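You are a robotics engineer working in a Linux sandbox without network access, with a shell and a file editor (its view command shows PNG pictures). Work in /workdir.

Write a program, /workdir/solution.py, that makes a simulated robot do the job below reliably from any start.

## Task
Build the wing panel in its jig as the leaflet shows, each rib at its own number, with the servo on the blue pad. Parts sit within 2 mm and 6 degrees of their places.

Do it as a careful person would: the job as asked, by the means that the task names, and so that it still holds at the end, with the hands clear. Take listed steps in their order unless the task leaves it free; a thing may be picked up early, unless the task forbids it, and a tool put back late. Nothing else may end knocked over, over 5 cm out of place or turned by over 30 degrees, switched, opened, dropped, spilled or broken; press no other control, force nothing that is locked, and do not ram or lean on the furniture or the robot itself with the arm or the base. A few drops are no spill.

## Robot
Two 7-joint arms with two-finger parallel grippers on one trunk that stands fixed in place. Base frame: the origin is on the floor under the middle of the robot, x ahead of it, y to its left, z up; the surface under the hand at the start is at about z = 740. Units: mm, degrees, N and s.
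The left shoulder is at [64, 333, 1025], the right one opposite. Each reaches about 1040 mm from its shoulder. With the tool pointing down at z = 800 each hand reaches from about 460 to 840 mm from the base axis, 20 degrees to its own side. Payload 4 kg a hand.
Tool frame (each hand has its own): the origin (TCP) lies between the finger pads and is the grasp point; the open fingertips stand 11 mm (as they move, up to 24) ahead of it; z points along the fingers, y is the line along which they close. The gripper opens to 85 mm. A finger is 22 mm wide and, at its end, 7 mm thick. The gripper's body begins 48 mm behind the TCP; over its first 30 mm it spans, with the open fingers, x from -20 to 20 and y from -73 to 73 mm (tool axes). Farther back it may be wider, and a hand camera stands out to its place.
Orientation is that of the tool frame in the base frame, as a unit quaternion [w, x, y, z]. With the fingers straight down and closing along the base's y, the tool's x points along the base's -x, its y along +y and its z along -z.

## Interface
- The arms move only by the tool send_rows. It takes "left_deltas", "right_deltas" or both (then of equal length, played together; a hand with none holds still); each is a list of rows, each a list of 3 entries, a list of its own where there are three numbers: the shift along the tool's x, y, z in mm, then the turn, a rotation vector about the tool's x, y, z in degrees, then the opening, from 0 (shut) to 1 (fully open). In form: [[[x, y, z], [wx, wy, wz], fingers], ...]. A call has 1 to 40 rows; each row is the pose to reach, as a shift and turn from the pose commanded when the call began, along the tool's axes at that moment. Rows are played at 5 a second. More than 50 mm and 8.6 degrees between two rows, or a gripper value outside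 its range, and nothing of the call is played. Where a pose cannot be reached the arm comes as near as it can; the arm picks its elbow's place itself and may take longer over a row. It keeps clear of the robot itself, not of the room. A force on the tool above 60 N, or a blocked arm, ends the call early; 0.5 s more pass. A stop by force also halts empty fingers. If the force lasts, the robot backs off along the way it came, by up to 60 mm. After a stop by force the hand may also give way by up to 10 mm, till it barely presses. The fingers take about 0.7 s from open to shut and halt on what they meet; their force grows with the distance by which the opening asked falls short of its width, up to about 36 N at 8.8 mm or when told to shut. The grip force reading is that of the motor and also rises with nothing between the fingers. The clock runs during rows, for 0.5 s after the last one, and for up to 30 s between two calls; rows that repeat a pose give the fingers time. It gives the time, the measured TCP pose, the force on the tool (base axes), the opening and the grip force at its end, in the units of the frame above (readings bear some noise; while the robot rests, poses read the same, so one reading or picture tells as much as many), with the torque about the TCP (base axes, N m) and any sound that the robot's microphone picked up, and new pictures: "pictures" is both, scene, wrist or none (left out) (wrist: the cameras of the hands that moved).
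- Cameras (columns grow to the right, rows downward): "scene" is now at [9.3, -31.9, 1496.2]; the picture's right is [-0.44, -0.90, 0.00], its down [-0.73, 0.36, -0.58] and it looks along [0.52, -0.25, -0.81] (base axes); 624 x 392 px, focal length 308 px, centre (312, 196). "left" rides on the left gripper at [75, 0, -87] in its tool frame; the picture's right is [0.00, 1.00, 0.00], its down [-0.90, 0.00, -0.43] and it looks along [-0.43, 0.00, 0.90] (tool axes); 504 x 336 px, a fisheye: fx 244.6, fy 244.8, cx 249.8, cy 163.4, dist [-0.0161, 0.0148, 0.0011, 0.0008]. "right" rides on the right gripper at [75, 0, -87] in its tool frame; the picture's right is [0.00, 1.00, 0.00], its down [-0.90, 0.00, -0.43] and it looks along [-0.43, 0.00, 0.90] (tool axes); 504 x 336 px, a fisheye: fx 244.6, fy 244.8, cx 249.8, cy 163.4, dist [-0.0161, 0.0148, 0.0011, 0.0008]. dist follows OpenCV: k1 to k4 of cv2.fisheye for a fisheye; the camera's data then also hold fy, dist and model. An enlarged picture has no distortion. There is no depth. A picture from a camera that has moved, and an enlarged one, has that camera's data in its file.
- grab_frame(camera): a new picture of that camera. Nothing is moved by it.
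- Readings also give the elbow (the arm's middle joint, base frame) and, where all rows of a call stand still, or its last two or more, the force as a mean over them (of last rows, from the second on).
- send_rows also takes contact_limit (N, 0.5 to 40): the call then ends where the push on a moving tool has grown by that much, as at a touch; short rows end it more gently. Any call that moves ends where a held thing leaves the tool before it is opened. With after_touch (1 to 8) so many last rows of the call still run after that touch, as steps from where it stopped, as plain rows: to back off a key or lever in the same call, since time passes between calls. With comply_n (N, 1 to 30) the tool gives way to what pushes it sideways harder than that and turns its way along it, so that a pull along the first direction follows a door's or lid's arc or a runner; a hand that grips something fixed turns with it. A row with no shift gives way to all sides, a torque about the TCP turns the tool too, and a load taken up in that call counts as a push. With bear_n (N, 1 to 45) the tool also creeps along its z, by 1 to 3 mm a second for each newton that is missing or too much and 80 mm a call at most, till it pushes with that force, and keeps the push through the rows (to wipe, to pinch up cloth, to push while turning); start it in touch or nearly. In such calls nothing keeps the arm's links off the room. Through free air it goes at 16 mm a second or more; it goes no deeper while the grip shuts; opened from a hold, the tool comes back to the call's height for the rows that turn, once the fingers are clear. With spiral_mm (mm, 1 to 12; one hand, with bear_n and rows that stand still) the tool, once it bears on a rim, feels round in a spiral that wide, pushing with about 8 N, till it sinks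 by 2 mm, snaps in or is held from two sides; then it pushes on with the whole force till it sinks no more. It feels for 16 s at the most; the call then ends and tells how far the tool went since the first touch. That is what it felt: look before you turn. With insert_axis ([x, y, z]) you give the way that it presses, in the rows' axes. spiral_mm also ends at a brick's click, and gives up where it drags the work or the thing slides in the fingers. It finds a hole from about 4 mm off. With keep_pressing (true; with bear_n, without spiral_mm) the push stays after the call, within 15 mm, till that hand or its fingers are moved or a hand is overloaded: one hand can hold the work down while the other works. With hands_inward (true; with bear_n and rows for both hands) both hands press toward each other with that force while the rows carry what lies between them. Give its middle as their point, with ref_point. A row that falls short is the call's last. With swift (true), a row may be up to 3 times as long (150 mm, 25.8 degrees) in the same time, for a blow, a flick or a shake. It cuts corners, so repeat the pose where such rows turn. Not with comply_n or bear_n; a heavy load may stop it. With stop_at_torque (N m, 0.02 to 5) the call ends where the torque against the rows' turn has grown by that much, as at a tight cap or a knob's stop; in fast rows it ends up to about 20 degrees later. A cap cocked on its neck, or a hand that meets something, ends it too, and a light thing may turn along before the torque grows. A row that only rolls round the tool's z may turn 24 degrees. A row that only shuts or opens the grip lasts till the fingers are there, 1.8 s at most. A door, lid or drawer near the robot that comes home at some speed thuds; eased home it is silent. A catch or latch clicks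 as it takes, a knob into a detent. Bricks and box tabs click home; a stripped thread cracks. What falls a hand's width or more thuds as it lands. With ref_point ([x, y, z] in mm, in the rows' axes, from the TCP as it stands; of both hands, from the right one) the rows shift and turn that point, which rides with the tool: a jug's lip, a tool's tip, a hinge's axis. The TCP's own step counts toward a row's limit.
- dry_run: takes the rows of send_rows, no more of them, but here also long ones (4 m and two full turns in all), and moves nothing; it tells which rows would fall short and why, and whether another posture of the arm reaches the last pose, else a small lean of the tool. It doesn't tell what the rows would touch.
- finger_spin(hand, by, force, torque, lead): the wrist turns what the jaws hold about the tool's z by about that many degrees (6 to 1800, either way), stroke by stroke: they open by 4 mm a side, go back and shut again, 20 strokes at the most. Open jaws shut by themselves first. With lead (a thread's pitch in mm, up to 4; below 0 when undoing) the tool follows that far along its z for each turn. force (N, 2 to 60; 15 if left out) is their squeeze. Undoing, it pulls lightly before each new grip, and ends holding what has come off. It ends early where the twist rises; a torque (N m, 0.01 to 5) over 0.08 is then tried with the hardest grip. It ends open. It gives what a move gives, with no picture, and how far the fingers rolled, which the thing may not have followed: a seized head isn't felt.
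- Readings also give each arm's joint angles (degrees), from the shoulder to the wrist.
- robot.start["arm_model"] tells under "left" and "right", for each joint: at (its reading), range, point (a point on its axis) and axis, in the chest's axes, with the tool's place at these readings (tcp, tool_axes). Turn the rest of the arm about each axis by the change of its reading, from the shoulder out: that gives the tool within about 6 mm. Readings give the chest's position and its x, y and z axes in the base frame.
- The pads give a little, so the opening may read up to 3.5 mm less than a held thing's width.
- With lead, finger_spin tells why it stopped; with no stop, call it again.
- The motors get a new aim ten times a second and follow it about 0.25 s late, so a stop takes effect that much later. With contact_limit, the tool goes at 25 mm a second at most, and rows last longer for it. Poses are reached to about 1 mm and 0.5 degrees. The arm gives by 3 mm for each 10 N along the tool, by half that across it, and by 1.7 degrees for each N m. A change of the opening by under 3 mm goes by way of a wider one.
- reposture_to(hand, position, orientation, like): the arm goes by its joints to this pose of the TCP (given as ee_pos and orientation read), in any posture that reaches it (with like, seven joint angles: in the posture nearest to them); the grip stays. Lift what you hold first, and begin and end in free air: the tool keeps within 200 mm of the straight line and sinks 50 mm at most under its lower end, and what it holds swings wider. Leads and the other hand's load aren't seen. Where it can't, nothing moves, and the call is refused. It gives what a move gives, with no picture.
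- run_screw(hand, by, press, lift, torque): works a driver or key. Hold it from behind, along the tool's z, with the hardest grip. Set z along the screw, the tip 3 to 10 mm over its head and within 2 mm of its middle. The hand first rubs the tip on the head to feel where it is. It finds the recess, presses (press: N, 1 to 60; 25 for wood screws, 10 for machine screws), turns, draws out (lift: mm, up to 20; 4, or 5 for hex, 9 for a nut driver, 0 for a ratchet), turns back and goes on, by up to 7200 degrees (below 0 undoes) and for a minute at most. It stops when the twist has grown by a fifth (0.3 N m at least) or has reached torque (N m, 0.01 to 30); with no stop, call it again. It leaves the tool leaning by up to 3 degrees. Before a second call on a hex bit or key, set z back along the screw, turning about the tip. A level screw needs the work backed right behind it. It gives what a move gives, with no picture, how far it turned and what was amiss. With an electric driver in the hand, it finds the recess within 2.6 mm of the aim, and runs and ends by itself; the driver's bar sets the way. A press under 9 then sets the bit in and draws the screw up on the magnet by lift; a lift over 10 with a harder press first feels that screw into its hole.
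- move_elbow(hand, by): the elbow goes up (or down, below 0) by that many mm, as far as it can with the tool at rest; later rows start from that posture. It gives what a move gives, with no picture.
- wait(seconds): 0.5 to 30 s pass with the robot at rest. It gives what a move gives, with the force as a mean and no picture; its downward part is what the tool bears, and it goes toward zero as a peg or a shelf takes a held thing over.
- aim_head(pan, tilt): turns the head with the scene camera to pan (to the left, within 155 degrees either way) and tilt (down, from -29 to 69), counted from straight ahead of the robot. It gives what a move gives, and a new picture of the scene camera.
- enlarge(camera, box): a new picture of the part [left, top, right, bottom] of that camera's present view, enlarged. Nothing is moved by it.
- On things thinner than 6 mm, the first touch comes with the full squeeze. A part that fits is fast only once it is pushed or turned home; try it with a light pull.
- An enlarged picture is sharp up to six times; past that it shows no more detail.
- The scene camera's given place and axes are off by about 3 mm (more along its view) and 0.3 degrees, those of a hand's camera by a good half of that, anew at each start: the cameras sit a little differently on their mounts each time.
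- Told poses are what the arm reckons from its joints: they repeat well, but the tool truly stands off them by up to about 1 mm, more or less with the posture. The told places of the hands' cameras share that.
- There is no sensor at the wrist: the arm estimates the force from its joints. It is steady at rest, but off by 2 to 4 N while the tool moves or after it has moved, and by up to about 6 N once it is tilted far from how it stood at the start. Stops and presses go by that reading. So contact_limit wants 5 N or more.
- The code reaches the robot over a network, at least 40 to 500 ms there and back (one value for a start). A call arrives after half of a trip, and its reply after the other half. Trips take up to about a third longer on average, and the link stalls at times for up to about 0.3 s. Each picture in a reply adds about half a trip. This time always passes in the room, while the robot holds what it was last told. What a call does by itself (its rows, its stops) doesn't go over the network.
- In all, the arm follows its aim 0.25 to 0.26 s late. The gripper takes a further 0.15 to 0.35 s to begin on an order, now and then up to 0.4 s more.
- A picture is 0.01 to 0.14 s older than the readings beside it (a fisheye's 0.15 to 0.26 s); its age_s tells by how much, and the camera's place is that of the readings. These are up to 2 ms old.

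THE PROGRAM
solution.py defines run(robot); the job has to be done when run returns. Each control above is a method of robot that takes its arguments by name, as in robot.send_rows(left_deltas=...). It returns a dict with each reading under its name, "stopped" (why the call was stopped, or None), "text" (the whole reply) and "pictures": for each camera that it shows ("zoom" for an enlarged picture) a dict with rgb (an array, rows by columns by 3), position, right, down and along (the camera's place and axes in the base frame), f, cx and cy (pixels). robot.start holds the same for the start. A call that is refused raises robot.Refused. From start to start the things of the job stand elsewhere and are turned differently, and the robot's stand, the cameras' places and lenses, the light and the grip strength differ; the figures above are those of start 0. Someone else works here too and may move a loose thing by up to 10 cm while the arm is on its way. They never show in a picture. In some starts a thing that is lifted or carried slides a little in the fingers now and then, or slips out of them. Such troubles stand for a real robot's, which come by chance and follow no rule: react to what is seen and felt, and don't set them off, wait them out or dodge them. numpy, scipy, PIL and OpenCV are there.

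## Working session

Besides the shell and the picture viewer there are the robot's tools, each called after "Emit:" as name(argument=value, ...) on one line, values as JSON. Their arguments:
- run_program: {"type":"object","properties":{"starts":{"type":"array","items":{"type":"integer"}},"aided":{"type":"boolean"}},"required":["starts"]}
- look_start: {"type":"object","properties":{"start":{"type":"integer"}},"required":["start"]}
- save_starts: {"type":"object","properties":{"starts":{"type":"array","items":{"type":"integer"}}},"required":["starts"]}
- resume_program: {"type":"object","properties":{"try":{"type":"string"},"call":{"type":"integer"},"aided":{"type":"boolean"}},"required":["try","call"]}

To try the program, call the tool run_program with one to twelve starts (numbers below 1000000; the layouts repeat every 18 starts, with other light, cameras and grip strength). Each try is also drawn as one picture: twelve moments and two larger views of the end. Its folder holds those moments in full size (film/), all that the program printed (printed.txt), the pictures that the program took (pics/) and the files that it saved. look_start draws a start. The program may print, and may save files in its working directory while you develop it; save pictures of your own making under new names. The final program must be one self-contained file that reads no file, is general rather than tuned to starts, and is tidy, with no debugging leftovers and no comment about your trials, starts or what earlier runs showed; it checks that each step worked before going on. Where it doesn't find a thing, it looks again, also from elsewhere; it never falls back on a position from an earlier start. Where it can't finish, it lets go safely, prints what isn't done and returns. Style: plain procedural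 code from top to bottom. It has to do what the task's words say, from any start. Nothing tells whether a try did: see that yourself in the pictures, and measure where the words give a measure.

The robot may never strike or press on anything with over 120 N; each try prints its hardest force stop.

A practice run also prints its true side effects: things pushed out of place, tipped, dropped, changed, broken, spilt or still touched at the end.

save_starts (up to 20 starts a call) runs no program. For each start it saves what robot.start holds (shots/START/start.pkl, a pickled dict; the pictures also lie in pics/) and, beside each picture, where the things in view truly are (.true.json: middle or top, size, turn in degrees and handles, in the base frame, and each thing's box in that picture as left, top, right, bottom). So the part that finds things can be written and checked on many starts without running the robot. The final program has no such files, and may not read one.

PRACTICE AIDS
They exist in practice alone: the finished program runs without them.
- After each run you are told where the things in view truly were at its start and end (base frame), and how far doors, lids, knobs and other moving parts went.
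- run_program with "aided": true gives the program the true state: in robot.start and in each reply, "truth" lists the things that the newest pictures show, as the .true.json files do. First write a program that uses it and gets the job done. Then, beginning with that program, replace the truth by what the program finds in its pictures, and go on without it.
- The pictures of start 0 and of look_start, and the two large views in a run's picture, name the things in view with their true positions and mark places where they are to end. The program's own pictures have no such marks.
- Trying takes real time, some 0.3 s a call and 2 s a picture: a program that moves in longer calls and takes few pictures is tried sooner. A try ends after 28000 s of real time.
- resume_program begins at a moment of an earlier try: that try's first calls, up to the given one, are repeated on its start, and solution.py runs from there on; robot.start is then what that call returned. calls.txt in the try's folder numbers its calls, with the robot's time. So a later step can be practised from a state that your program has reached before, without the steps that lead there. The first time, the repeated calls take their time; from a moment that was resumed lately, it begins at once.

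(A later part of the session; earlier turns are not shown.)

```bash
cd /workdir; ls; ls src dev; wc -l src/*.py; cat dev/slip.py; cat dev/lg.sh; cat dev/build.py
```

```text
dev
pics
runs
shots
solution.py
src
src_015
src_016
src_019
src_022
start0
v
dev:
ba.pkl
ba.py
build.py
lg.sh
lib0.py
mkres.py
mont.py
off.py
res.py
show.py
show2.py
slip.py
sub.py
t1.py
t2.py
t_conf.py
t_edge.py
t_end.py
t_end2.py
t_endv.py
t_home.py
t_inv.py
t_l8.py
t_l8b.py
t_lay.py
t_mech.py
t_plan.py
t_rough.py
t_servo.py
t_srch.py
tail.py
tip.py
tip2.py
tools.py

src:
a_head.py
b_shapes.py
c_fit.py
d_hand.py
e_motion.py
f_look.py
g_search.py
h_grasp.py
i_seat.py
k_run.py
  103 src/a_head.py
  216 src/b_shapes.py
  144 src/c_fit.py
   45 src/d_hand.py
  206 src/e_motion.py
  135 src/f_look.py
  324 src/g_search.py
  317 src/h_grasp.py
  118 src/i_seat.py
  194 src/k_run.py
 1802 total
# ---- development: let parts slip on purpose
import os
_SL = dict(rng=None, left=None, n=0)
_RATE = dict(servo=0.8, rib=0.17, top=0.2, comb=0.15, edge=0.2)
_pick1 = pick
def pick(cell, part, grasp):
    _pick1(cell, part, grasp)
    if _SL['rng'] is None: _SL['rng'] = np.random.default_rng(int(os.getcwd().split('start')[-1].split('/')[0] or 0))
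    rng = _SL['rng']; _SL['left'] = None
    if not part.get('injected') and cell['left']['opening'] > 0 and rng.random() < _RATE[part['kind']]:
        part['injected'] = True; _SL['left'] = rng.uniform(60, 260)
_haul1 = haul
def haul(cell, part, pose, step=35.0):
    if _SL['left'] is not None:
        path = waypoints(cell, 'right', pose @ inverse(part['grip']), step, part['grip'][:3, 3])
        here = cell['right']['aim']
        for i, p in enumerate(path):
            _SL['left'] -= length((p @ part['grip'])[:3, 3] - (here @ part['grip'])[:3, 3]); here = p
            if _SL['left'] < 0:
                _SL['left'] = None
                follow(cell, 'right', path[:i + 1]); log('INJECT', part['name'], _J(cell, p @ part['grip']))
                set_fingers(cell, 'right', finger_gap(cell, 'right') + 7); set_fingers(cell, 'right', 0)
                check_hold(cell, part)
                break
    _haul1(cell, part, pose, step)
#!/bin/bash
# lg.sh RUN from to [all]
if [ -z "$4" ]; then awk -v a=$2 -v b=$3 '$1>=a && $1<=b' /workdir/runs/$1/log.txt | grep -v -E '^ *[0-9.]+ +(\.|view|anchor) ' | sed -e 's/  */ /g' -e 's/np\.//' | cut -c1-150
else awk -v a=$2 -v b=$3 '$1>=a && $1<=b' /workdir/runs/$1/log.txt | sed -e 's/  */ /g' -e 's/np\.//' -e 's/(right hand): the force on the tool changed by as mu/TOUCH/' | cut -c1-170; fi
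import sys, glob
parts=[open(f).read() for f in sorted(glob.glob('/workdir/src/[a-z]_*.py'))]
text=parts[0].rstrip('\n')+'\n'
for p in parts[1:]: text+='\n\n'+p.strip('\n')+'\n'
for f in sys.argv[1:]: text+='\n\n'+open('/workdir/dev/'+f+'.py').read()
open('/workdir/solution.py','w').write(text)
print(len(text.split('\n')),'lines')
```

```bash
cd /workdir; cat src/a_head.py src/b_shapes.py src/c_fit.py
```

```text
"""Builds the wing panel in its jig.

The right hand fetches and sets the parts; the left hand's camera watches from the side.
Every pose is measured by fitting the edges of a model of the thing to the pictures.
Poses are 4 x 4 matrices in the base frame; lengths are in mm and angles in degrees.
"""
from collections import Counter
from functools import partial
from itertools import product

import cv2
import numpy as np
from scipy.ndimage import gaussian_filter1d
from scipy.optimize import least_squares
from scipy.spatial import cKDTree
from scipy.spatial.transform import Rotation

RANDOM = np.random.default_rng(0)
UP = np.array([0.0, 0.0, 1.0])
CORNERS = np.indices((2, 2, 2)).reshape(3, -1).T


# ---------------------------------------------------------------- poses

def shift(x, y=None, z=None):
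    pose = np.eye(4)
    pose[:3, 3] = x if y is None else (x, y, z)
    return pose


def spin(vector):
    pose = np.eye(4)
    pose[:3, :3] = Rotation.from_rotvec(np.array(vector, float), degrees=True).as_matrix()
    return pose


def roll(angle):
    return spin([angle, 0, 0])


def pitch(angle):
    return spin([0, angle, 0])


def yaw(angle):
    return spin([0, 0, angle])


def inverse(pose):
    return np.linalg.inv(pose)


def apply(pose, points):
    return np.asarray(points, float) @ pose[:3, :3].T + pose[:3, 3]


def turn_of(pose):
    return Rotation.from_matrix(pose[:3, :3]).as_rotvec(degrees=True)


def nudge(step, pivot):
    """The motion that turns about pivot by step[3:] and then shifts by step[:3]."""
    return shift(pivot + step[:3]) @ spin(step[3:]) @ shift(-pivot)


def length(vectors):
    return np.linalg.norm(vectors, axis=-1)


def unit(vectors):
    return vectors / (length(vectors)[..., None] + 1e-12)


def wrap(angle):
    return (angle + 180) % 360 - 180


def bearing(vector):
    return np.degrees(np.arctan2(vector[..., 1], vector[..., 0]))


def raised(pose, height):
    return shift(0, 0, height) @ pose


def line_pose(middle, way):
    """The pose at middle with its x axis along way and its y axis level."""
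    return shift(middle) @ yaw(bearing(way)) @ pitch(-np.degrees(np.arcsin(unit(way)[2])))


def level_line(pose):
    return line_pose(pose[:3, 3], pose[:3, 0])


def roll_of(pose):
    return np.degrees(np.arctan2(pose[2, 1], pose[2, 2]))


def spread(shifts, turns, pose=np.eye(4)):
    """Covariance of a pose that is unsure by so much along and about the axes of pose."""
    axes = np.kron(np.eye(2), pose[:3, :3])
    return axes @ np.diag(np.r_[np.ones(3) * shifts, np.ones(3) * turns] ** 2) @ axes.T


# ---------------------------------------------------------------- shapes

def prism(outline, axis, low, high, pose=np.eye(4)):
    """A solid: an outline in two of the axes, drawn out from low to high along the third."""
    outline = np.array(outline, np.float32)
    if cv2.contourArea(outline, True) < 0:
        outline = outline[::-1]
    corner = outline.min(0)
    size = np.ceil(np.ptp(outline, axis=0) * 4).astype(int) + 1
    filled = np.zeros(size[::-1], np.uint8)
    cv2.fillPoly(filled, [np.round((outline - corner) * 4).astype(np.int32)], 1)
    return dict(outline=outline.astype(float), axis=axis, pose=pose, filled=filled,
                low=np.insert(corner, axis, low), high=np.insert(outline.max(0), axis, high))


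def block(x, y, z, pose=np.eye(4)):
    """A solid box between the pairs of limits x, y and z."""
    low, high = np.sort([x, y, z], axis=1).T.astype(float)
    outline = np.array([[low[0], low[1]], [high[0], low[1]], [high[0], high[1]], [low[0], high[1]]])
    return dict(outline=outline, axis=2, pose=pose, filled=None, low=low, high=high)


def edge_points(solid, spacing):
    """Rows of point, way along the edge and the normals of the two faces that meet there."""
    axis, outline = solid['axis'], solid['outline']
    ends = solid['low'][axis], solid['high'][axis]
    sides = np.roll(outline, -1, 0) - outline
    normals = np.insert(unit(sides[:, ::-1] * [1, -1]), axis, 0, 1)
    edges = []
    for i, (corner, side) in enumerate(zip(outline, sides)):
        for end, sign in zip(ends, (-1, 1)):
            edges.append((np.insert(corner, axis, end), np.insert(side, axis, 0),
                          normals[i], sign * np.eye(3)[axis]))
        if normals[i - 1] @ np.insert(side, axis, 0) < 0:
            edges.append((np.insert(corner, axis, ends[0]), (ends[1] - ends[0]) * np.eye(3)[axis],
                          normals[i - 1], normals[i]))
    rows = []
    for start, way, first, second in edges:
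        count = max(2, round(length(way) / spacing)) if length(way) > 2.4 else 0
        rows += [[start + way * (i + 1) / (count + 1), way / (count + 1), first, second] for i in range(count)]
    rows = np.array(rows) @ solid['pose'][:3, :3].T
    rows[:, 0] += solid['pose'][:3, 3]
    return rows


def within(solid, points):
    """Whether points, given in the solid's own axes, lie inside its outline."""
    if solid['filled'] is None:
        return np.ones(points.shape[:-1], bool)
    cells = np.round(np.delete(points - solid['low'], solid['axis'], -1) * 4).astype(int)
    cells = np.clip(cells, 0, np.array(solid['filled'].shape[::-1]) - 1)
    return solid['filled'][cells[..., 1], cells[..., 0]] > 0


def core_points(solid):
    """Points along the middle of a solid."""
    size = solid['high'] - solid['low']
    counts = np.maximum(1, np.round(size / 5)).astype(int)
    steps = [low + (np.arange(n) + 0.5) * extent / n for low, extent, n in zip(solid['low'], size, counts)]
    points = np.stack(np.meshgrid(*steps), -1).reshape(-1, 3)
    inner = [within(solid, points + offset) for offset in np.r_[np.eye(3), -np.eye(3)]]
    return apply(solid['pose'], points[np.all(inner, 0)])


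def body(name, solids, spacing=4.0, **more):
    edges = np.concatenate([edge_points(solid, spacing) for solid in solids])
    size = np.ptp(edges[:, 0], axis=0)
    return dict(name=name, solids=solids, edges=edges, size=size, pose=None, **more)


def notch(middle, width, rim, floor, chamfer=0.8):
    """The outline of a notch with a lead-in, from left to right."""
    lead = rim + np.sign(floor - rim) * min(2.0, abs(floor - rim) / 2)
    half = [(-width / 2 - chamfer, rim), (-width / 2, lead), (-width / 2, floor)]
    return [(middle + x, z) for x, z in half + [(-x, z) for x, z in half[::-1]]]


# ---------------------------------------------------------------- the kit, as drawn
# Jig axes: the origin is on the board where station 5 crosses the dark comb; x runs along
# the ribs towards their tails and y towards station 1. A part's origin is the middle of
# its bounding box, with x along it and z up as it sits in the jig.

SPAN = 344.0
STATIONS = 152.0 - 38.0 * np.arange(9)
SEAT, MAT, TABLE = 10.0, -18.0, -27.0
NOSE = -42.0
RED_LINE, LEADING_LINE, TRAILING_LINE = 52.0, -46.45, 113.85
SWEEP = np.degrees(np.arctan2(6, 38))
PAD = shift(26.5, 19, 13)
STAND = shift(-130, 100, MAT)
RIB_RACK = {3: (102, 265), 1: (102, 305), 4: (102, 345), 2: (102, 385),
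            8: (-82, 245), 6: (-82, 285), 9: (-82, 325), 5: (-82, 365), 7: (-82, 405)}
BOARD = block((-74.6, 174.6), (-194.5, 194.5), (MAT, 0))
GROUND = [BOARD, block((-160, 200), (-440, 440), (TABLE, MAT)), block((-200, 500), (-1000, 450), (-100, TABLE))]
KEEP_OUT = np.array([[(232, -300, TABLE), (-45, 478, TABLE)], [(600, 370, 260), (600, 900, 110)]])
END_FOR_END = [np.eye(4), yaw(180)]
ANY_SIDE_UP = [turn @ roll(angle) for turn in END_FOR_END for angle in (0, 90, 180, 270)]


def make_part(name, kind, colour, solids, place, rack, alike=(np.eye(4),)):
    """place and rack are the poses of the middle of the part's underside, in jig axes."""
    part = body(name, solids, kind=kind, colour=colour, alike=alike)
    half = shift(0, 0, part['size'][2] / 2)
    part.update(place=place @ half, rack=rack @ half, core=core_points(solids[0]),
                handle=edge_points(solids[0], 2)[:, 0], faces=[{}], bite=11.0, grip=None, tried=[], sought=[])
    return part


def make_strip(name, kind, colour, section, line, floor, rack_y, alike=(np.eye(4),), sweep=0.0):
    section = np.array(section, float)
    solid = prism(section - (section.min(0) + section.max(0)) / 2, 0, -SPAN / 2, SPAN / 2)
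    return make_part(name, kind, colour, [solid], shift(line, 0, floor) @ yaw(90 - sweep),
                     shift(20, rack_y, -6), alike)


def make_square(name, colour, side, line, floor, rack_y):
    section = [(0, 0), (side, 0), (side, side), (0, side)]
    return make_strip(name, 'top', colour, section, line, floor, rack_y, ANY_SIDE_UP)


def make_comb(name, colour, width, height, depth, line, rack_y):
    top = [point for y in STATIONS[::-1] for point in notch(y, 3.6, height, height - depth)]
    outline = [(-SPAN / 2, 0), (-SPAN / 2, height)] + top + [(SPAN / 2, height), (SPAN / 2, 0)]
    solid = prism(np.array(outline) - [0, height / 2], 1, -width / 2, width / 2)
    return make_part(name, 'comb', colour, [solid], shift(line, 0, SEAT) @ yaw(90),
                     shift(20, rack_y, -6), END_FOR_END)


def make_rib(number):
    chord = 176.0 - 6 * number
    top = [(0, 9), (3, 11.6), (7, 14.2), (11.5, 16.2), (16.2, 17.8), (17, 14), (21.4, 14), (22.2, 19.1), (30, 20.5)]
    top += notch(42, 5.5, 21, 16) + [(55, 20.8)] + notch(66, 4.5, 20.2, 16)
    tail = [(62 + t * (chord - 62), 20.4 - 15.4 * t ** 1.47) for t in (0.3, 0.5, 0.75, 1)] + [(chord, 0)]
    bottom = [(0, 0)] + notch(42, 5.5, 0, 6) + notch(94, 3.5, 0, 4.5)
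    solid = prism(np.array(top + tail + bottom[::-1]) - [chord / 2, 10.5], 1, -1.5, 1.5)
    return make_part(f'rib {number}', 'rib', 'ply', [solid], shift(NOSE + chord / 2, STATIONS[number - 1], SEAT),
                     shift(*RIB_RACK[number], -10))


def make_servo():
    """A tray with the servo's body on it. What shows, and what the fingers take, is the body,
    or else the tray if the servo lies on its back."""
    tray, case = block((-16.7, 16.7), (-23.1, 23.1), (-6, -3)), block((-10.7, 10.7), (-8.1, 8.1), (-3, 6))
    servo = make_part('servo', 'servo', 'teal', [tray, case], PAD @ yaw(90), STAND @ shift(0, 0, 8), END_FOR_END)
    faces = [dict(colour=colour, side=roll(angle), core=core_points(solid), handle=edge_points(solid, 2)[:, 0])
             for solid, colour, angle in ((case, 'teal', 0), (tray, 'balsa', 180))]
    return dict(servo, faces=faces, bite=6.0, **faces[0])


def make_parts():
    """The parts in the order of the leaflet."""
    leading = [(-4, 0), (2.5, 0), (4, 3.5), (2, 7), (-4, 9)]
    trailing = [(-9, 0), (9, 0), (9, 5), (-9, 2)]
    return [make_comb('dark comb', 'walnut', 5, 13, 7, 0, -263),
            make_comb('red comb', 'red', 3, 9, 4.5, RED_LINE, -292),
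            make_strip('leading edge', 'edge', 'balsa', leading, LEADING_LINE, SEAT, -232),
            make_strip('trailing edge', 'edge', 'balsa', trailing, TRAILING_LINE, SEAT, -328, sweep=SWEEP),
            *[make_rib(number) for number in range(1, 10)],
            make_servo(),
            make_square('carbon spar', 'carbon', 5, 0, SEAT + 16, -364),
            make_square('front stringer', 'spruce', 4, NOSE + 19.2, SEAT + 14, -393),
            make_square('rear stringer', 'spruce', 4, NOSE + 66, SEAT + 16, -422)]


def make_holders():
    """The orange holders as blocks, their outer edges and their middles."""
    blocks, corners, middles = [], [], []
    for line, width, top, sweep in ((LEADING_LINE, 8, 15, 0), (0, 5, 17, 0), (RED_LINE, 3, 16, 0),
                                    (TRAILING_LINE, 18, 15, SWEEP)):
        for end in (0, 180):
            pose = shift(line, 0, 0) @ yaw(end - sweep)
            outer, inner = width / 2 + 3.7, width / 2 + 1.2
            blocks += [block((-outer, outer), (160, 175.7), (0, SEAT), pose),
                       block((-outer, outer), (173.2, 175.7), (SEAT, top), pose),
                       block((inner, outer), (160, 173.2), (SEAT, top), pose),
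                       block((-inner, -outer), (160, 173.2), (SEAT, top), pose)]
            edges = edge_points(block((-outer, outer), (160, 175.7), (0, top), pose), 4)
            x, y, z = apply(inverse(pose), edges[:, 0]).T
            corners.append(edges[(z > 0.1) & ((y > 160.1) | (np.abs(x) > outer - 0.1))])
            middles.append(apply(pose, [0, 168, top]))
    return blocks, corners, middles


def make_rests(parts):
    """The little blocks on the mat on which the parts are laid out, with and without their lips."""
    rests, floors = [], []
    for part in parts:
        span, width, height = part['size']
        x, y, floor = part['rack'][:3, 3] - (0, 0, height / 2)
        spots, half, lip = {'servo': ([0], (10, 12), 0),
                            'rib': ([30 - span / 2, 108 - span / 2], (5.5, 6.2), 5)
                            }.get(part['kind'], ([-135, 135], (5.5, width / 2 + 4.7), 3))
        for spot in spots:
            sides = (x + spot - half[0], x + spot + half[0]), (y - half[1], y + half[1])
            rests.append(block(*sides, (MAT, floor + lip)))
            floors.append(block(*sides, (MAT, floor)))
    return rests, floors


def make_jig(parts):
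    """The board with its printed station lines, the holders, the pad and the rests."""
    rim = edge_points(BOARD, 8)
    lines = [[(x, y, 0), (3, 0, 0), UP, UP] for y in STATIONS for x in np.arange(-38, 101 + y * 6 / 38, 8)]
    holders, corners, middles = make_holders()
    pad = block((-18, 18), (-12, 12), (-PAD[2, 3], 0), PAD)
    rests, floors = make_rests(parts)
    jig = body('jig', [BOARD, pad] + holders + rests, holders=middles, floors=floors + GROUND,
               core=core_points(pad))
    mat = edge_points(GROUND[1], 4)[:, 0]
    sides = [block((x, x), (-194.5, 194.5), (MAT, 0)) for x in (-74.6, 174.6)]
    sides += [block((-74.6, 174.6), (y, y), (MAT, 0)) for y in (-194.5, 194.5)]
    jig.update(posts=np.concatenate([jig['edges'][:, 0], mat[mat[:, 2] > MAT - 0.1] - 2 * UP]),
               masks=sides + jig['solids'][1:],
               edges=np.concatenate([rim[rim[:, 0, 2] > -0.1], np.array(lines, float)] + corners))
    return jig

# ---------------------------------------------------------------- pictures and edge fitting

def project(view, points):
    local = (points - view['pose'][:3, 3]) @ view['pose'][:3, :3]
    radius = length(local[..., :2]) + 1e-9
    if view['dist'] is None:
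        scale = 1 / np.maximum(local[..., 2], 1e-3)
    else:
        angle = np.arctan2(radius, local[..., 2])
        scale = angle * np.polyval(np.r_[view['dist'][::-1], 1], angle ** 2) / radius
    return view['centre'] + view['focal'] * local[..., :2] * scale[..., None]


def in_picture(view, pixels, border=3):
    size = np.array(view['image'].shape[1::-1])
    inside = np.all((pixels > border) & (pixels < size - border), -1)
    return inside if view['dist'] is None else inside & (length(pixels - view['centre']) < 245)


def sample(image, pixels):
    count = pixels.size // 2
    grid = np.resize(np.r_[pixels.ravel() - 0.5, 0, 0].astype(np.float32), (count // 512 + 1, 512, 2))
    values = cv2.remap(image, grid, None, cv2.INTER_LINEAR, borderMode=cv2.BORDER_REPLICATE)
    return values.reshape(-1, *image.shape[2:])[:count].reshape(pixels.shape[:-1] + image.shape[2:])


def hidden(eye, points, things, margin=0.0):
    """Whether a solid of the things, grown by margin, stands between the eye and each point."""
    covered = np.zeros(len(points), bool)
    for thing in things:
        for solid in thing['solids']:
            back = inverse(thing['pose'] @ solid['pose'])
            start = apply(back, eye)
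            ways = apply(back, points) - start + 1e-9
            cuts = (np.array([solid['low'] - margin, solid['high'] + margin])[:, None] - start) / ways
            enter = cuts.min(0).max(1)
            leave = np.minimum(cuts.max(0).min(1), 1 - (0.3 + margin) / length(ways))
            hit = np.nonzero((enter > 0) & (leave > enter) & ~covered)[0]
            depths = enter[hit, None] + (leave - enter)[hit, None] * np.linspace(0, 1, 6)
            covered[hit] = within(solid, start + depths[..., None] * ways[hit, None]).any(1)
    return covered


def visible_edges(view, thing, pose, others):
    """The edge points of the thing that show in the view."""
    edges = thing['edges'] @ pose[:3, :3].T
    edges[:, 0] += pose[:3, 3]
    eye = view['pose'][:3, 3]
    sight = unit(eye - edges[:, 0])
    facing = np.einsum('nij,nj->ni', edges[:, 2:], sight)
    bend = np.sum(edges[:, 2] * edges[:, 3], 1)
    outline = (facing.max(1) > 0) & (facing.min(1) <= 0)
    crease = (facing.min(1) > 0.1) & (bend < 0.5)
    end_on = np.abs(np.sum(unit(edges[:, 1]) * sight, 1)) > 0.97
    keep = (outline | crease | (bend > 0.99999)) & ~end_on & in_picture(view, project(view, edges[:, 0]))
    keep &= sight @ view['pose'][:3, 2] < -0.2
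    edges, outline = edges[keep], outline[keep]
    lifted = edges[:, 0] + 0.4 * unit(edges[:, 2] + edges[:, 3])
    keep = ~hidden(eye, lifted, [dict(thing, pose=pose)]) & ~hidden(eye, lifted, view['hands'], 1.5)
    keep &= ~hidden(eye, lifted, others)
    return edges[keep], outline[keep]


def edge_evidence(view, thing, pose, others, pivot, doubt):
    """For each visible edge point: how a pose step moves it across its edge in the picture,
    and the offsets and strengths of the picture's edges near it."""
    edges, outline = visible_edges(view, thing, pose, others)
    if len(edges) == 0:
        return np.zeros((0, 6)), np.zeros((0, 5)), np.zeros((0, 5)), np.zeros(0, bool)
    points = edges[:, 0]
    pixels = project(view, points)
    slopes = np.stack([project(view, points + 0.1 * axis) - pixels for axis in np.eye(3)], -1) * 10
    along = np.einsum('nij,nj->ni', slopes, edges[:, 1])
    across = unit(along[:, ::-1] * [1, -1])
    gain = np.einsum('ni,nij->nj', across, slopes)
    outward = np.where(np.sum(gain * (edges[:, 2] + edges[:, 3]), 1) < 0, -1, 1)[:, None]
    across, gain = across * outward, gain * outward
    rates = np.c_[gain, np.radians(np.cross(points - pivot, gain))]
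    reach = np.clip(2.5 * np.sqrt(np.sum(rates @ doubt * rates, 1)) + 2, 4, 30)
    offsets = np.arange(-reach.max() - 2, reach.max() + 2, 0.5)
    taps = unit(along) * np.minimum(0.6 * length(along), 1.5)[:, None]
    line = pixels[:, None] + offsets[:, None] * across[:, None]
    colours = sum(sample(view['image'], line + tap * taps[:, None]) for tap in (-1, 0, 1)) / 3
    level = gaussian_filter1d(colours.mean(2), 4, 1) + 25
    strength = length(gaussian_filter1d(colours, 1.3, 1, order=1)) / level
    printed = np.sum(edges[:, 2] * edges[:, 3], 1) > 0.99999
    strength[printed] = 12 * gaussian_filter1d(colours[printed].mean(2), 2.2, 1, order=2) / level[printed]
    before, at, after = strength[:, :-2], strength[:, 1:-1], strength[:, 2:]
    peaks = (at > before) & (at >= after) & (at > 0) & (np.abs(offsets[1:-1]) < reach[:, None])
    peaks &= in_picture(view, line[:, 1:-1], 2)
    weights = np.where(peaks, at ** 2 / (at ** 2 + 0.035 ** 2), 0)
    places = offsets[1:-1] + 0.25 * (before - after) / np.minimum(before - 2 * at + after, -1e-9)
    best = np.argsort(-weights, 1)[:, :5]
    weights = np.take_along_axis(weights, best, 1) * np.where(outline | printed, 1, 0.5)[:, None]
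    return rates, np.take_along_axis(np.clip(places, -99, 99), best, 1), weights, outline | printed


def best_step(rates, places, weights, doubt, centre, search, tries):
    """The pose step that lays the most edge points on edges, from many trial steps at once."""
    stiffness = np.linalg.inv(doubt)
    steps = RANDOM.multivariate_normal(np.zeros(6), search, tries)
    steps[0] = 0
    products = (rates[:, :, None] * rates[:, None, :]).reshape(-1, 36)
    for blur in (3.0, 2.4, 1.9, 1.5, 1.2, 1.0, 0.8, 0.7, 0.6, 0.6)[(0 if tries > 1 else 4):]:
        closeness = weights * np.exp(-0.5 * ((places - (steps @ rates.T)[..., None]) / blur) ** 2)
        total = closeness.sum(2)
        trust = total / (total + 0.25) / (blur ** 2 + 1)
        aims = (closeness * places).sum(2) / (total + 1e-9)
        normal = (trust @ products).reshape(-1, 6, 6) + stiffness
        steps = np.linalg.solve(normal, ((trust * aims) @ rates + stiffness @ centre)[..., None])[..., 0]
    matches = (weights * np.exp(-0.5 * ((places - (steps @ rates.T)[..., None]) / 0.9) ** 2)).max(2)
    best = np.argmax(matches.sum(1) - np.sum((steps - centre) @ stiffness * (steps - centre), 1))
    return steps[best], matches[best], np.linalg.inv(normal[best])


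def reduced(view, pose, doubt):
    """The view at a scale that suits how unsure the pose is."""
    sharpness = view['focal'][0] / length(pose[:3, 3] - view['pose'][:3, 3])
    factor = 2 ** int(np.log2(max(1, sharpness * max(0.45, np.sqrt(np.trace(doubt[:3, :3]) / 3) / 4))))
    if factor > 1 and factor not in view:
        image = cv2.resize(view['image'], None, fx=1 / factor, fy=1 / factor, interpolation=cv2.INTER_AREA)
        view[factor] = dict(image=image, focal=view['focal'] / factor, centre=view['centre'] / factor)
    return {**view, **view.get(factor, {})}


def fit(thing, guess, doubt, views, others, pivot=None, tries=60):
    """Fit the thing's edges to the views. Gives the pose, the share of its outline that was
    found and the covariance that is left."""
    pivot = guess[:3, 3] if pivot is None else pivot
    total, result = np.zeros(6), dict(pose=guess, share=0.0, count=0, doubt=doubt)
    wide = np.trace(doubt[:3, :3]) > 20
    for narrowing, count in ((1, tries), (12, 12), (100, 1)) if wide else ((1, tries), (25, 1)):
        search = doubt / narrowing
        found = [edge_evidence(reduced(view, guess, search), thing, result['pose'], others, pivot + total[:3], search)
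                 for view in views]
        rates, places, weights, outline = (np.concatenate(column) for column in zip(*found))
        if outline.sum() < 8:
            return dict(result, share=0.0, count=0)
        step, matches, left = best_step(rates, places, weights, doubt, -total, search, count)
        result = dict(pose=nudge(step, pivot + total[:3]) @ result['pose'], share=matches[outline].mean(),
                      count=outline.sum(), doubt=left)
        total += step
    return result
```

```bash
cd /workdir; cat src/d_hand.py src/e_motion.py src/f_look.py
```

```text
# ---------------------------------------------------------------- the hands

BENCH = 740.0
UPPER_ARM, FOREARM, WRIST = 420.0, 314.0, 309.5
CAMERA = np.array([75.0, 0.0, -87.0])


def fingertip(gap):
    """How far the fingertips stand ahead of the TCP at this opening."""
    return np.interp(gap, [0, 10, 34, 60, 85], [24, 23.8, 22.5, 18.5, 11])


def gripper_boxes(gap):
    """Low and high corners of the pads, their backs, knuckles, links, the body and the camera."""
    tip, half = fingertip(gap), gap / 2
    boxes = [((-20, 20), (-73, 73), (-80, -48)), ((-57, 45), (-45, 45), (-300, -80)), ((62, 100), (-45, 45), (-120, -90))]
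    for side in (-1, 1):
        boxes += [((-11, 11), (side * half, side * (half + 6.5)), (tip - 38, tip)),
                  ((-7, 7), (side * half, side * (half + 13.5)), (tip - 38, tip - 5)),
                  ((-14, 14), (side * half, side * (half + 22)), (tip - 50, tip - 36)),
                  ((-18, 18), (side * half * 0.6, side * min(73, half + 46)), (-60, tip - 52))]
    return np.min(boxes, 2), np.max(boxes, 2)


def gripper(pose, gap):
    return dict(pose=pose, solids=[block(*zip(low, high)) for low, high in zip(*gripper_boxes(gap))])


def told_pose(reply, hand):
    pose = shift(reply[hand + '_ee_pos'])
    pose[:3, :3] = Rotation.from_quat(np.roll(reply[hand + '_orientation'], -1)).as_matrix()
    return pose


def make_view(picture, reply):
    pose = shift(picture['position'])
    pose[:3, :3] = Rotation.from_matrix(np.c_[picture['right'], picture['down'], picture['along']]).as_matrix()
    fisheye = picture.get('model') == 'fisheye'
    return dict(image=picture['rgb'].astype(np.float32), pose=pose,
                dist=np.array(picture['dist']) if fisheye else None,
                focal=np.array([picture['f'], picture['fy'] if fisheye else picture['f']]),
                centre=np.array([picture['cx'], picture['cy']]),
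                hands=[gripper(told_pose(reply, hand), reply[hand + '_finger_gap']) for hand in ('left', 'right')])


# ---------------------------------------------------------------- moving
# The cell is a dict with the robot, its last reply, the jig, the parts and each hand's state.

class Setback(Exception):
    """A step went wrong, and the part has to be looked for again."""


def pointing(heading, tilt=0.0):
    """The tool with its camera towards heading, tilted that way from straight down."""
    return yaw(heading) @ pitch(-tilt) @ roll(180)


def swing_and_heading(pose):
    swing = unit(np.cross(-UP, pose[:3, 2])) * np.degrees(np.arccos(np.clip(-pose[2, 2], -1, 1)))
    return swing, bearing((spin(-swing) @ pose)[:3, 0])


def wrist(cell, hand, pose):
    """Where the wrist is for a pose of the tool, seen from the shoulder."""
    return pose[:3, 3] - WRIST * pose[:3, 2] - cell[hand]['shoulder']


def twist(cell, hand, pose):
    """About how far the last joint is turned at a pose of the tool."""
    return wrap(swing_and_heading(pose)[1] - bearing(wrist(cell, hand, pose)))


def reachable(cell, hand, pose):
    offset = wrist(cell, hand, pose)
    span = length(offset)
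    if not 255 < span < 716 or offset[0] < 110 or abs(twist(cell, hand, pose)) > 150:
        return False
    droop = np.arccos((span ** 2 + FOREARM ** 2 - UPPER_ARM ** 2) / (2 * span * FOREARM))
    forearm = np.cos(droop) * offset / span - np.sin(droop) * unit(UP - offset * offset[2] / span ** 2)
    elbow_ahead = (offset - FOREARM * forearm)[:2] @ unit(offset[:2])
    return forearm @ pose[:3, 2] > -0.33 and elbow_ahead > 0.2 * UPPER_ARM


def tool_pose(cell, hand):
    return told_pose(cell['reply'], hand)


def finger_gap(cell, hand):
    return cell['reply'][hand + '_finger_gap']


def waypoints(cell, hand, target, step, load=None):
    """Poses that go straight to the target, turning the way that the last joint allows.
    With a load (its middle, in tool axes) it is the load that goes straight and stays level."""
    start, pivot = cell[hand]['aim'], np.zeros(3) if load is None else load
    (swing, heading), (last_swing, last_heading) = swing_and_heading(start), swing_and_heading(target)
    joint = cell['reply'][hand + '_joint angles'][6] * (1 if hand == 'right' else -1)
    turn = wrap(last_heading - heading)
    if abs(turn) > 20:
        wanted = twist(cell, hand, target) - joint + wrap(bearing(wrist(cell, hand, target))
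                                                          - bearing(wrist(cell, hand, start)))
        turn = wanted + wrap(turn - wanted)
    carried = 0 if load is None else turn
    last_swing = apply(yaw(-carried), last_swing)
    first, last = apply(start, pivot), apply(target, pivot)
    angle = abs(turn) + length(last_swing - swing)
    count = int(max((length(last - first) + np.radians(angle) * length(pivot)) / step, angle / 8)) + 1
    return [shift(first + t * (last - first)) @ yaw(t * carried) @ spin(swing + t * (last_swing - swing))
            @ pointing(heading + t * (turn - carried)) @ shift(-pivot) for t in np.arange(1, count + 1) / count]


def play(cell, hand, path, **options):
    """Play a path; gives the reason if it was cut short. The aim is the pose that the arm was
    last told, drawn towards its readings."""
    arm = cell[hand]
    steps = [inverse(arm['aim']) @ pose for pose in path]
    rows = [[step[:3, 3].tolist(), turn_of(step).tolist(), arm['opening'] / 85] for step in steps]
    cell['reply'] = cell['robot'].send_rows(**{hand + '_deltas': rows}, **options)
    error = inverse(path[-1]) @ tool_pose(cell, hand)
    off = max(length(error[:3, 3]), 2.2 * length(turn_of(error)))
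    share = 1.0 if cell['reply']['stopped'] or off > 1.8 else 0.3
    arm['aim'] = path[-1] @ shift(share * error[:3, 3]) @ spin(share * turn_of(error))
    return cell['reply']['stopped'] or ('out of reach' if off > 8 else None)


def follow(cell, hand, path, **options):
    """Play a path of any length; gives the reason if it was stopped."""
    for first in range(0, len(path), 22):
        stopped = play(cell, hand, path[max(0, first - 1):first + 22], **options)
        if stopped:
            return stopped
    return None


def move(cell, hand, target, opening=None, step=40.0, load=None):
    if opening is not None:
        cell[hand]['opening'] = float(np.clip(opening, 0, 85))
    return follow(cell, hand, waypoints(cell, hand, target, step, load) + [target] * 2)


def roll_hand(cell, hand, angle):
    """Turn the hand about the line of its fingers."""
    start, count = cell[hand]['aim'], int(abs(angle) / 8) + 1
    return follow(cell, hand, [start @ yaw(angle * min(1, (i + 1) / count)) for i in range(count + 2)])


def creep(cell, hand, target, limit=8.0):
    """Go slowly to the target. Gives the reason if a touch or a slip has ended the move."""
    return follow(cell, hand, waypoints(cell, hand, target, 2.0), contact_limit=limit)


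def set_fingers(cell, hand, opening):
    cell[hand]['opening'] = float(np.clip(opening, 0, 85))
    play(cell, hand, [cell[hand]['aim']] * 4)


def contorted(cell):
    """Whether the right elbow has swung round behind the shoulder."""
    joints = cell['reply']['right_joint angles']
    return joints[1] < -5 or max(abs(joints[0]), abs(joints[2])) > 110


def unwind(cell):
    """Bring the right arm back into its ordinary posture, high above the bench."""
    now = cell['right']['aim']
    move(cell, 'right', raised(now, max(0, BENCH + 240 - now[2, 3])))
    cell['reply'] = cell['robot'].reposture_to(hand='right', position=[450, -330, BENCH + 290],
                                               orientation=[0, 1, 0, 0], like=[0, 20, 0, 95, 0, 65, 0])
    cell['right']['aim'] = tool_pose(cell, 'right')


def travel(cell, target, opening):
    """Take the empty right hand to the target, above all that stands on the bench; whether it got there."""
    level = cell['jig']['pose'][2, 3] + 95
    for _ in range(2):
        if contorted(cell):
            unwind(cell)
        now = cell['right']['aim']
        if length(now[:2, 3] - target[:2, 3]) > 5 or length(turn_of(inverse(now) @ target)) > 5:
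            if now[2, 3] < level - 10:
                move(cell, 'right', raised(now, level - now[2, 3]))
            if target[2, 3] < level - 10:
                move(cell, 'right', raised(target, level - target[2, 3]), opening)
        if not contorted(cell):
            stopped = move(cell, 'right', target, opening)
            if not contorted(cell):
                return not stopped
    return False


def park_left(cell):
    park = shift(420, 480, 1080) @ pointing(-90, 50)
    now = cell['left']['aim']
    if length(now[:3, 3] - park[:3, 3]) > 20 and length(turn_of(inverse(now) @ park)) > 60:
        move(cell, 'left', shift(park[:3, 3] - now[:3, 3]) @ now)
    if length(turn_of(inverse(now) @ park)) + length(now[:3, 3] - park[:3, 3]) > 20:
        move(cell, 'left', park, opening=85)


# ---------------------------------------------------------------- keeping clear

def placed(cell, but=()):
    """The jig and the parts whose pose is known."""
    return [cell['jig']] + [part for part in cell['parts'] if part['pose'] is not None
                            and not any(part is other for other in but)]


def core_of(part, pose=None):
    return apply(part['pose'] if pose is None else pose, part['core'])


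def apart(part, pose, other):
    """The largest distance between the part's points in two poses."""
    return length(apply(pose, part['edges'][:, 0]) - apply(other, part['edges'][:, 0])).max()


def gap_between(part, pose, other):
    """The distance, seen from above, between the middles of the part at a pose and of another one."""
    return cKDTree(core_of(other)[:, :2]).query(core_of(part, pose)[:, :2])[0].min()


def obstacle_points(things):
    return np.concatenate([apply(thing['pose'], thing.get('posts', thing['edges'][:, 0])) for thing in things])


def ground_height(points, floors=GROUND):
    """The height of the board, mat or bench under points in jig axes."""
    height = np.full(points.shape[:-1], -1000.0)
    for solid in floors[::-1]:
        over = np.all((points[..., :2] > solid['low'][:2]) & (points[..., :2] < solid['high'][:2]), -1)
        height[over] = solid['high'][2]
    return height


def box_distances(lows, highs, points):
    """Distances from points to boxes, below zero inside."""
    beyond = np.maximum(lows[:, None] - points, points - highs[:, None])
    return length(np.maximum(beyond, 0)) + np.minimum(beyond.max(-1), 0)


def clearance(cell, pose, gap, points):
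    """The room between the gripper and the points or the zones to keep out of, and its
    height above the ground."""
    lows, highs = gripper_boxes(gap)
    local = apply(inverse(pose), points)
    local = local[np.all(np.abs(local - (10, 0, -60)) < (120, 100, 115), 1)]
    corners = (lows[:, None] + CORNERS * (highs - lows)[:, None] + (CORNERS - 0.5) * (2, 2, 0)).reshape(-1, 3)
    corners = apply(inverse(cell['jig']['pose']) @ pose, corners)
    room = min(box_distances(lows, highs, local).min(initial=99), box_distances(*KEEP_OUT, corners).min())
    return room, np.min(corners[:, 2] - ground_height(corners))

# ---------------------------------------------------------------- looking

def hand_view(cell, hand, picture):
    """A view from a hand's picture, with the camera where it truly sits on the hand."""
    view = make_view(picture, cell['reply'])
    tool = tool_pose(cell, hand)
    view.update(told=view['pose'], pose=tool @ cell[hand]['mount'] @ inverse(tool) @ view['pose'])
    return view


def snap(cell, hand):
    return hand_view(cell, hand, cell['robot'].grab_frame(camera=hand)['pictures'][hand])


def zoom(cell, hand, view, points):
    """An enlarged view of the points, from the hand that has not moved since it gave view."""
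    pixels = project(view, points)
    size = np.array(view['image'].shape[1::-1])
    half = np.clip(np.ptp(pixels, axis=0).max() / 2 + 8, 42, size[1] / 2)
    middle = np.clip((pixels.min(0) + pixels.max(0)) / 2, half, size - half)
    box = np.r_[middle - half, middle + half].astype(int).tolist()
    enlarged = hand_view(cell, hand, cell['robot'].enlarge(camera=hand, box=box)['pictures']['zoom'])
    enlarged['pose'] = view['pose'] @ inverse(view['told']) @ enlarged['told']
    return enlarged


def camera_at(place, heading, tilt):
    """The pose of the tool that puts its camera at the place."""
    return shift(place) @ pointing(heading, tilt) @ shift(-CAMERA)


def fit_jig(cell, view, doubt):
    jig = cell['jig']
    return fit(jig, jig['pose'], doubt, [view], placed(cell)[1:], pivot=view['pose'][:3, 3])


def anchor(cell, view):
    """The view with its camera's place refined from the jig, if enough of that shows."""
    found = fit_jig(cell, view, spread(1.2, 0.2))
    if found['share'] > 0.5 and found['count'] > 25:
        return dict(view, pose=cell['jig']['pose'] @ inverse(found['pose']) @ view['pose'], plain=view)
    return view


def look(cell, target, slant, along=None, distance=220.0):
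    """A view of the target from the right hand. The line of sight leans as nearly as it can
    by slant (x and y, as sines), and the way along is laid across the picture."""
    obstacles = obstacle_points(placed(cell))
    now = swing_and_heading(cell['right']['aim'])[1]
    options = []
    for heading in range(-180, 180, 15):
        for tilt in (-20, -10, 0, 10, 20, 30, 40, 50, 60):
            sight = pointing(heading, tilt)[:3, :3] @ unit(np.array([-0.3, 0, 0.95]))
            cost = length(sight[:2] - slant) + abs(wrap(heading - now)) / 1500 + abs(tilt) / 600
            cost += 0 if along is None else 0.4 * abs(np.cos(np.radians(heading - bearing(along))))
            options.append((cost, camera_at(target - distance * sight, heading, tilt)))
    for _, pose in sorted(options, key=lambda option: option[0]):
        if reachable(cell, 'right', pose) and min(clearance(cell, pose, 85, obstacles)) > 20:
            travel(cell, pose, 85)
            return [anchor(cell, snap(cell, 'right'))]
    return []


# ---------------------------------------------------------------- finding the jig

def jig_guesses(cell, view):
    """Poses of the jig at which its orange holders and blue pad line up with a view."""
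    cells = np.stack(np.meshgrid(np.arange(150, 1050, 3.0), np.arange(-900, 900, 3.0)), -1)
    pixels = project(view, np.insert(cells, 2, BENCH - TABLE + 13, -1))
    red, green, blue = np.moveaxis(sample(view['image'], pixels) + 8, -1, 0)
    shown = in_picture(view, pixels)
    orange = cv2.blur(np.clip(2 * np.log(red / green) - 0.6, 0, 1) * shown * (green > blue), (3, 3))
    bluish = cv2.blur(np.clip(2 * np.log(blue / red) - 0.2, 0, 1) * shown * (blue > green), (5, 5))
    marks = [(orange, holder) for holder in cell['jig']['holders']] + [(bluish, PAD[:3, 3])]
    guesses = []
    for angle in range(-180, 180, 2):
        score = 0
        for colour, mark in marks:
            x, y, _ = np.round(apply(yaw(angle), mark) / 3).astype(int)
            score = score + np.roll(np.minimum(colour, 0.5), (-y, -x), (0, 1))
        best = np.unravel_index(np.argmax(score), score.shape)
        guesses.append((score[best], shift(*cells[best], BENCH - TABLE) @ yaw(angle)))
    return [pose for _, pose in sorted(guesses, key=lambda guess: -guess[0])[:3]]


def find_jig(cell):
    """Look over the bench from one place after another until the jig shows."""
    jig = cell['jig']
    for x, y in ((520, -320), (520, -560), (520, -80), (680, -320), (520, 120)):
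        move(cell, 'right', camera_at([x, y, BENCH + 430], 0, 20), opening=85)
        view = snap(cell, 'right')
        fits = [fit(jig, guess, spread(5, (0.3, 0.3, 1.5)), [view], []) for guess in jig_guesses(cell, view)]
        best = max(fits, key=lambda found: found['share'] * found['count'])
        if best['share'] > 0.5 and best['count'] > 120:
            jig['pose'] = best['pose']
            return True
    return False


def calibrate(cell):
    """Measure the jig, and how the right camera sits on its hand, from three sides and a touch."""
    jig, arm = cell['jig'], cell['right']
    sights = []
    for heading, x, y in ((-90, 40, -40), (90, 40, 40), (0, 70, 0)):
        move(cell, 'right', jig['pose'] @ camera_at([x, y, 250], heading, 12))
        view = snap(cell, 'right')
        found = fit_jig(cell, view, spread(4, 0.5))
        if found['share'] > 0.5:
            sights.append((tool_pose(cell, 'right'), found['pose']))
    touched = touch_board(cell)

    def misfits(steps):
        pose, mount = nudge(steps[:6], jig['pose'][:3, 3]) @ jig['pose'], nudge(steps[6:], CAMERA)
        errors = [steps[6:9] / 2.5, steps[9:] / 0.25, pose[2, :2] / 0.001]
        for tool, seen in sights:
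            error = inverse(pose) @ tool @ mount @ inverse(tool) @ seen
            errors += [error[:3, 3] / 0.4, turn_of(error) / 0.1]
        if touched is not None:
            errors.append([apply(inverse(pose), touched)[2] / 0.1])
        return np.concatenate(errors)

    steps = least_squares(misfits, np.zeros(12)).x
    jig['pose'] = nudge(steps[:6], jig['pose'][:3, 3]) @ jig['pose']
    arm['mount'] = nudge(steps[6:], CAMERA)
    return len(sights) > 1


def touch_board(cell):
    """The point at which the shut fingertips feel the board."""
    spot = cell['jig']['pose'] @ shift(-20, -19, 12 + fingertip(0)) @ pointing(0)
    touched = travel(cell, spot, 0) and creep(cell, 'right', raised(spot, -22), limit=6)
    tip = apply(tool_pose(cell, 'right'), [0, 0, fingertip(0)])
    move(cell, 'right', raised(spot, 60))
    return tip if touched else None
```

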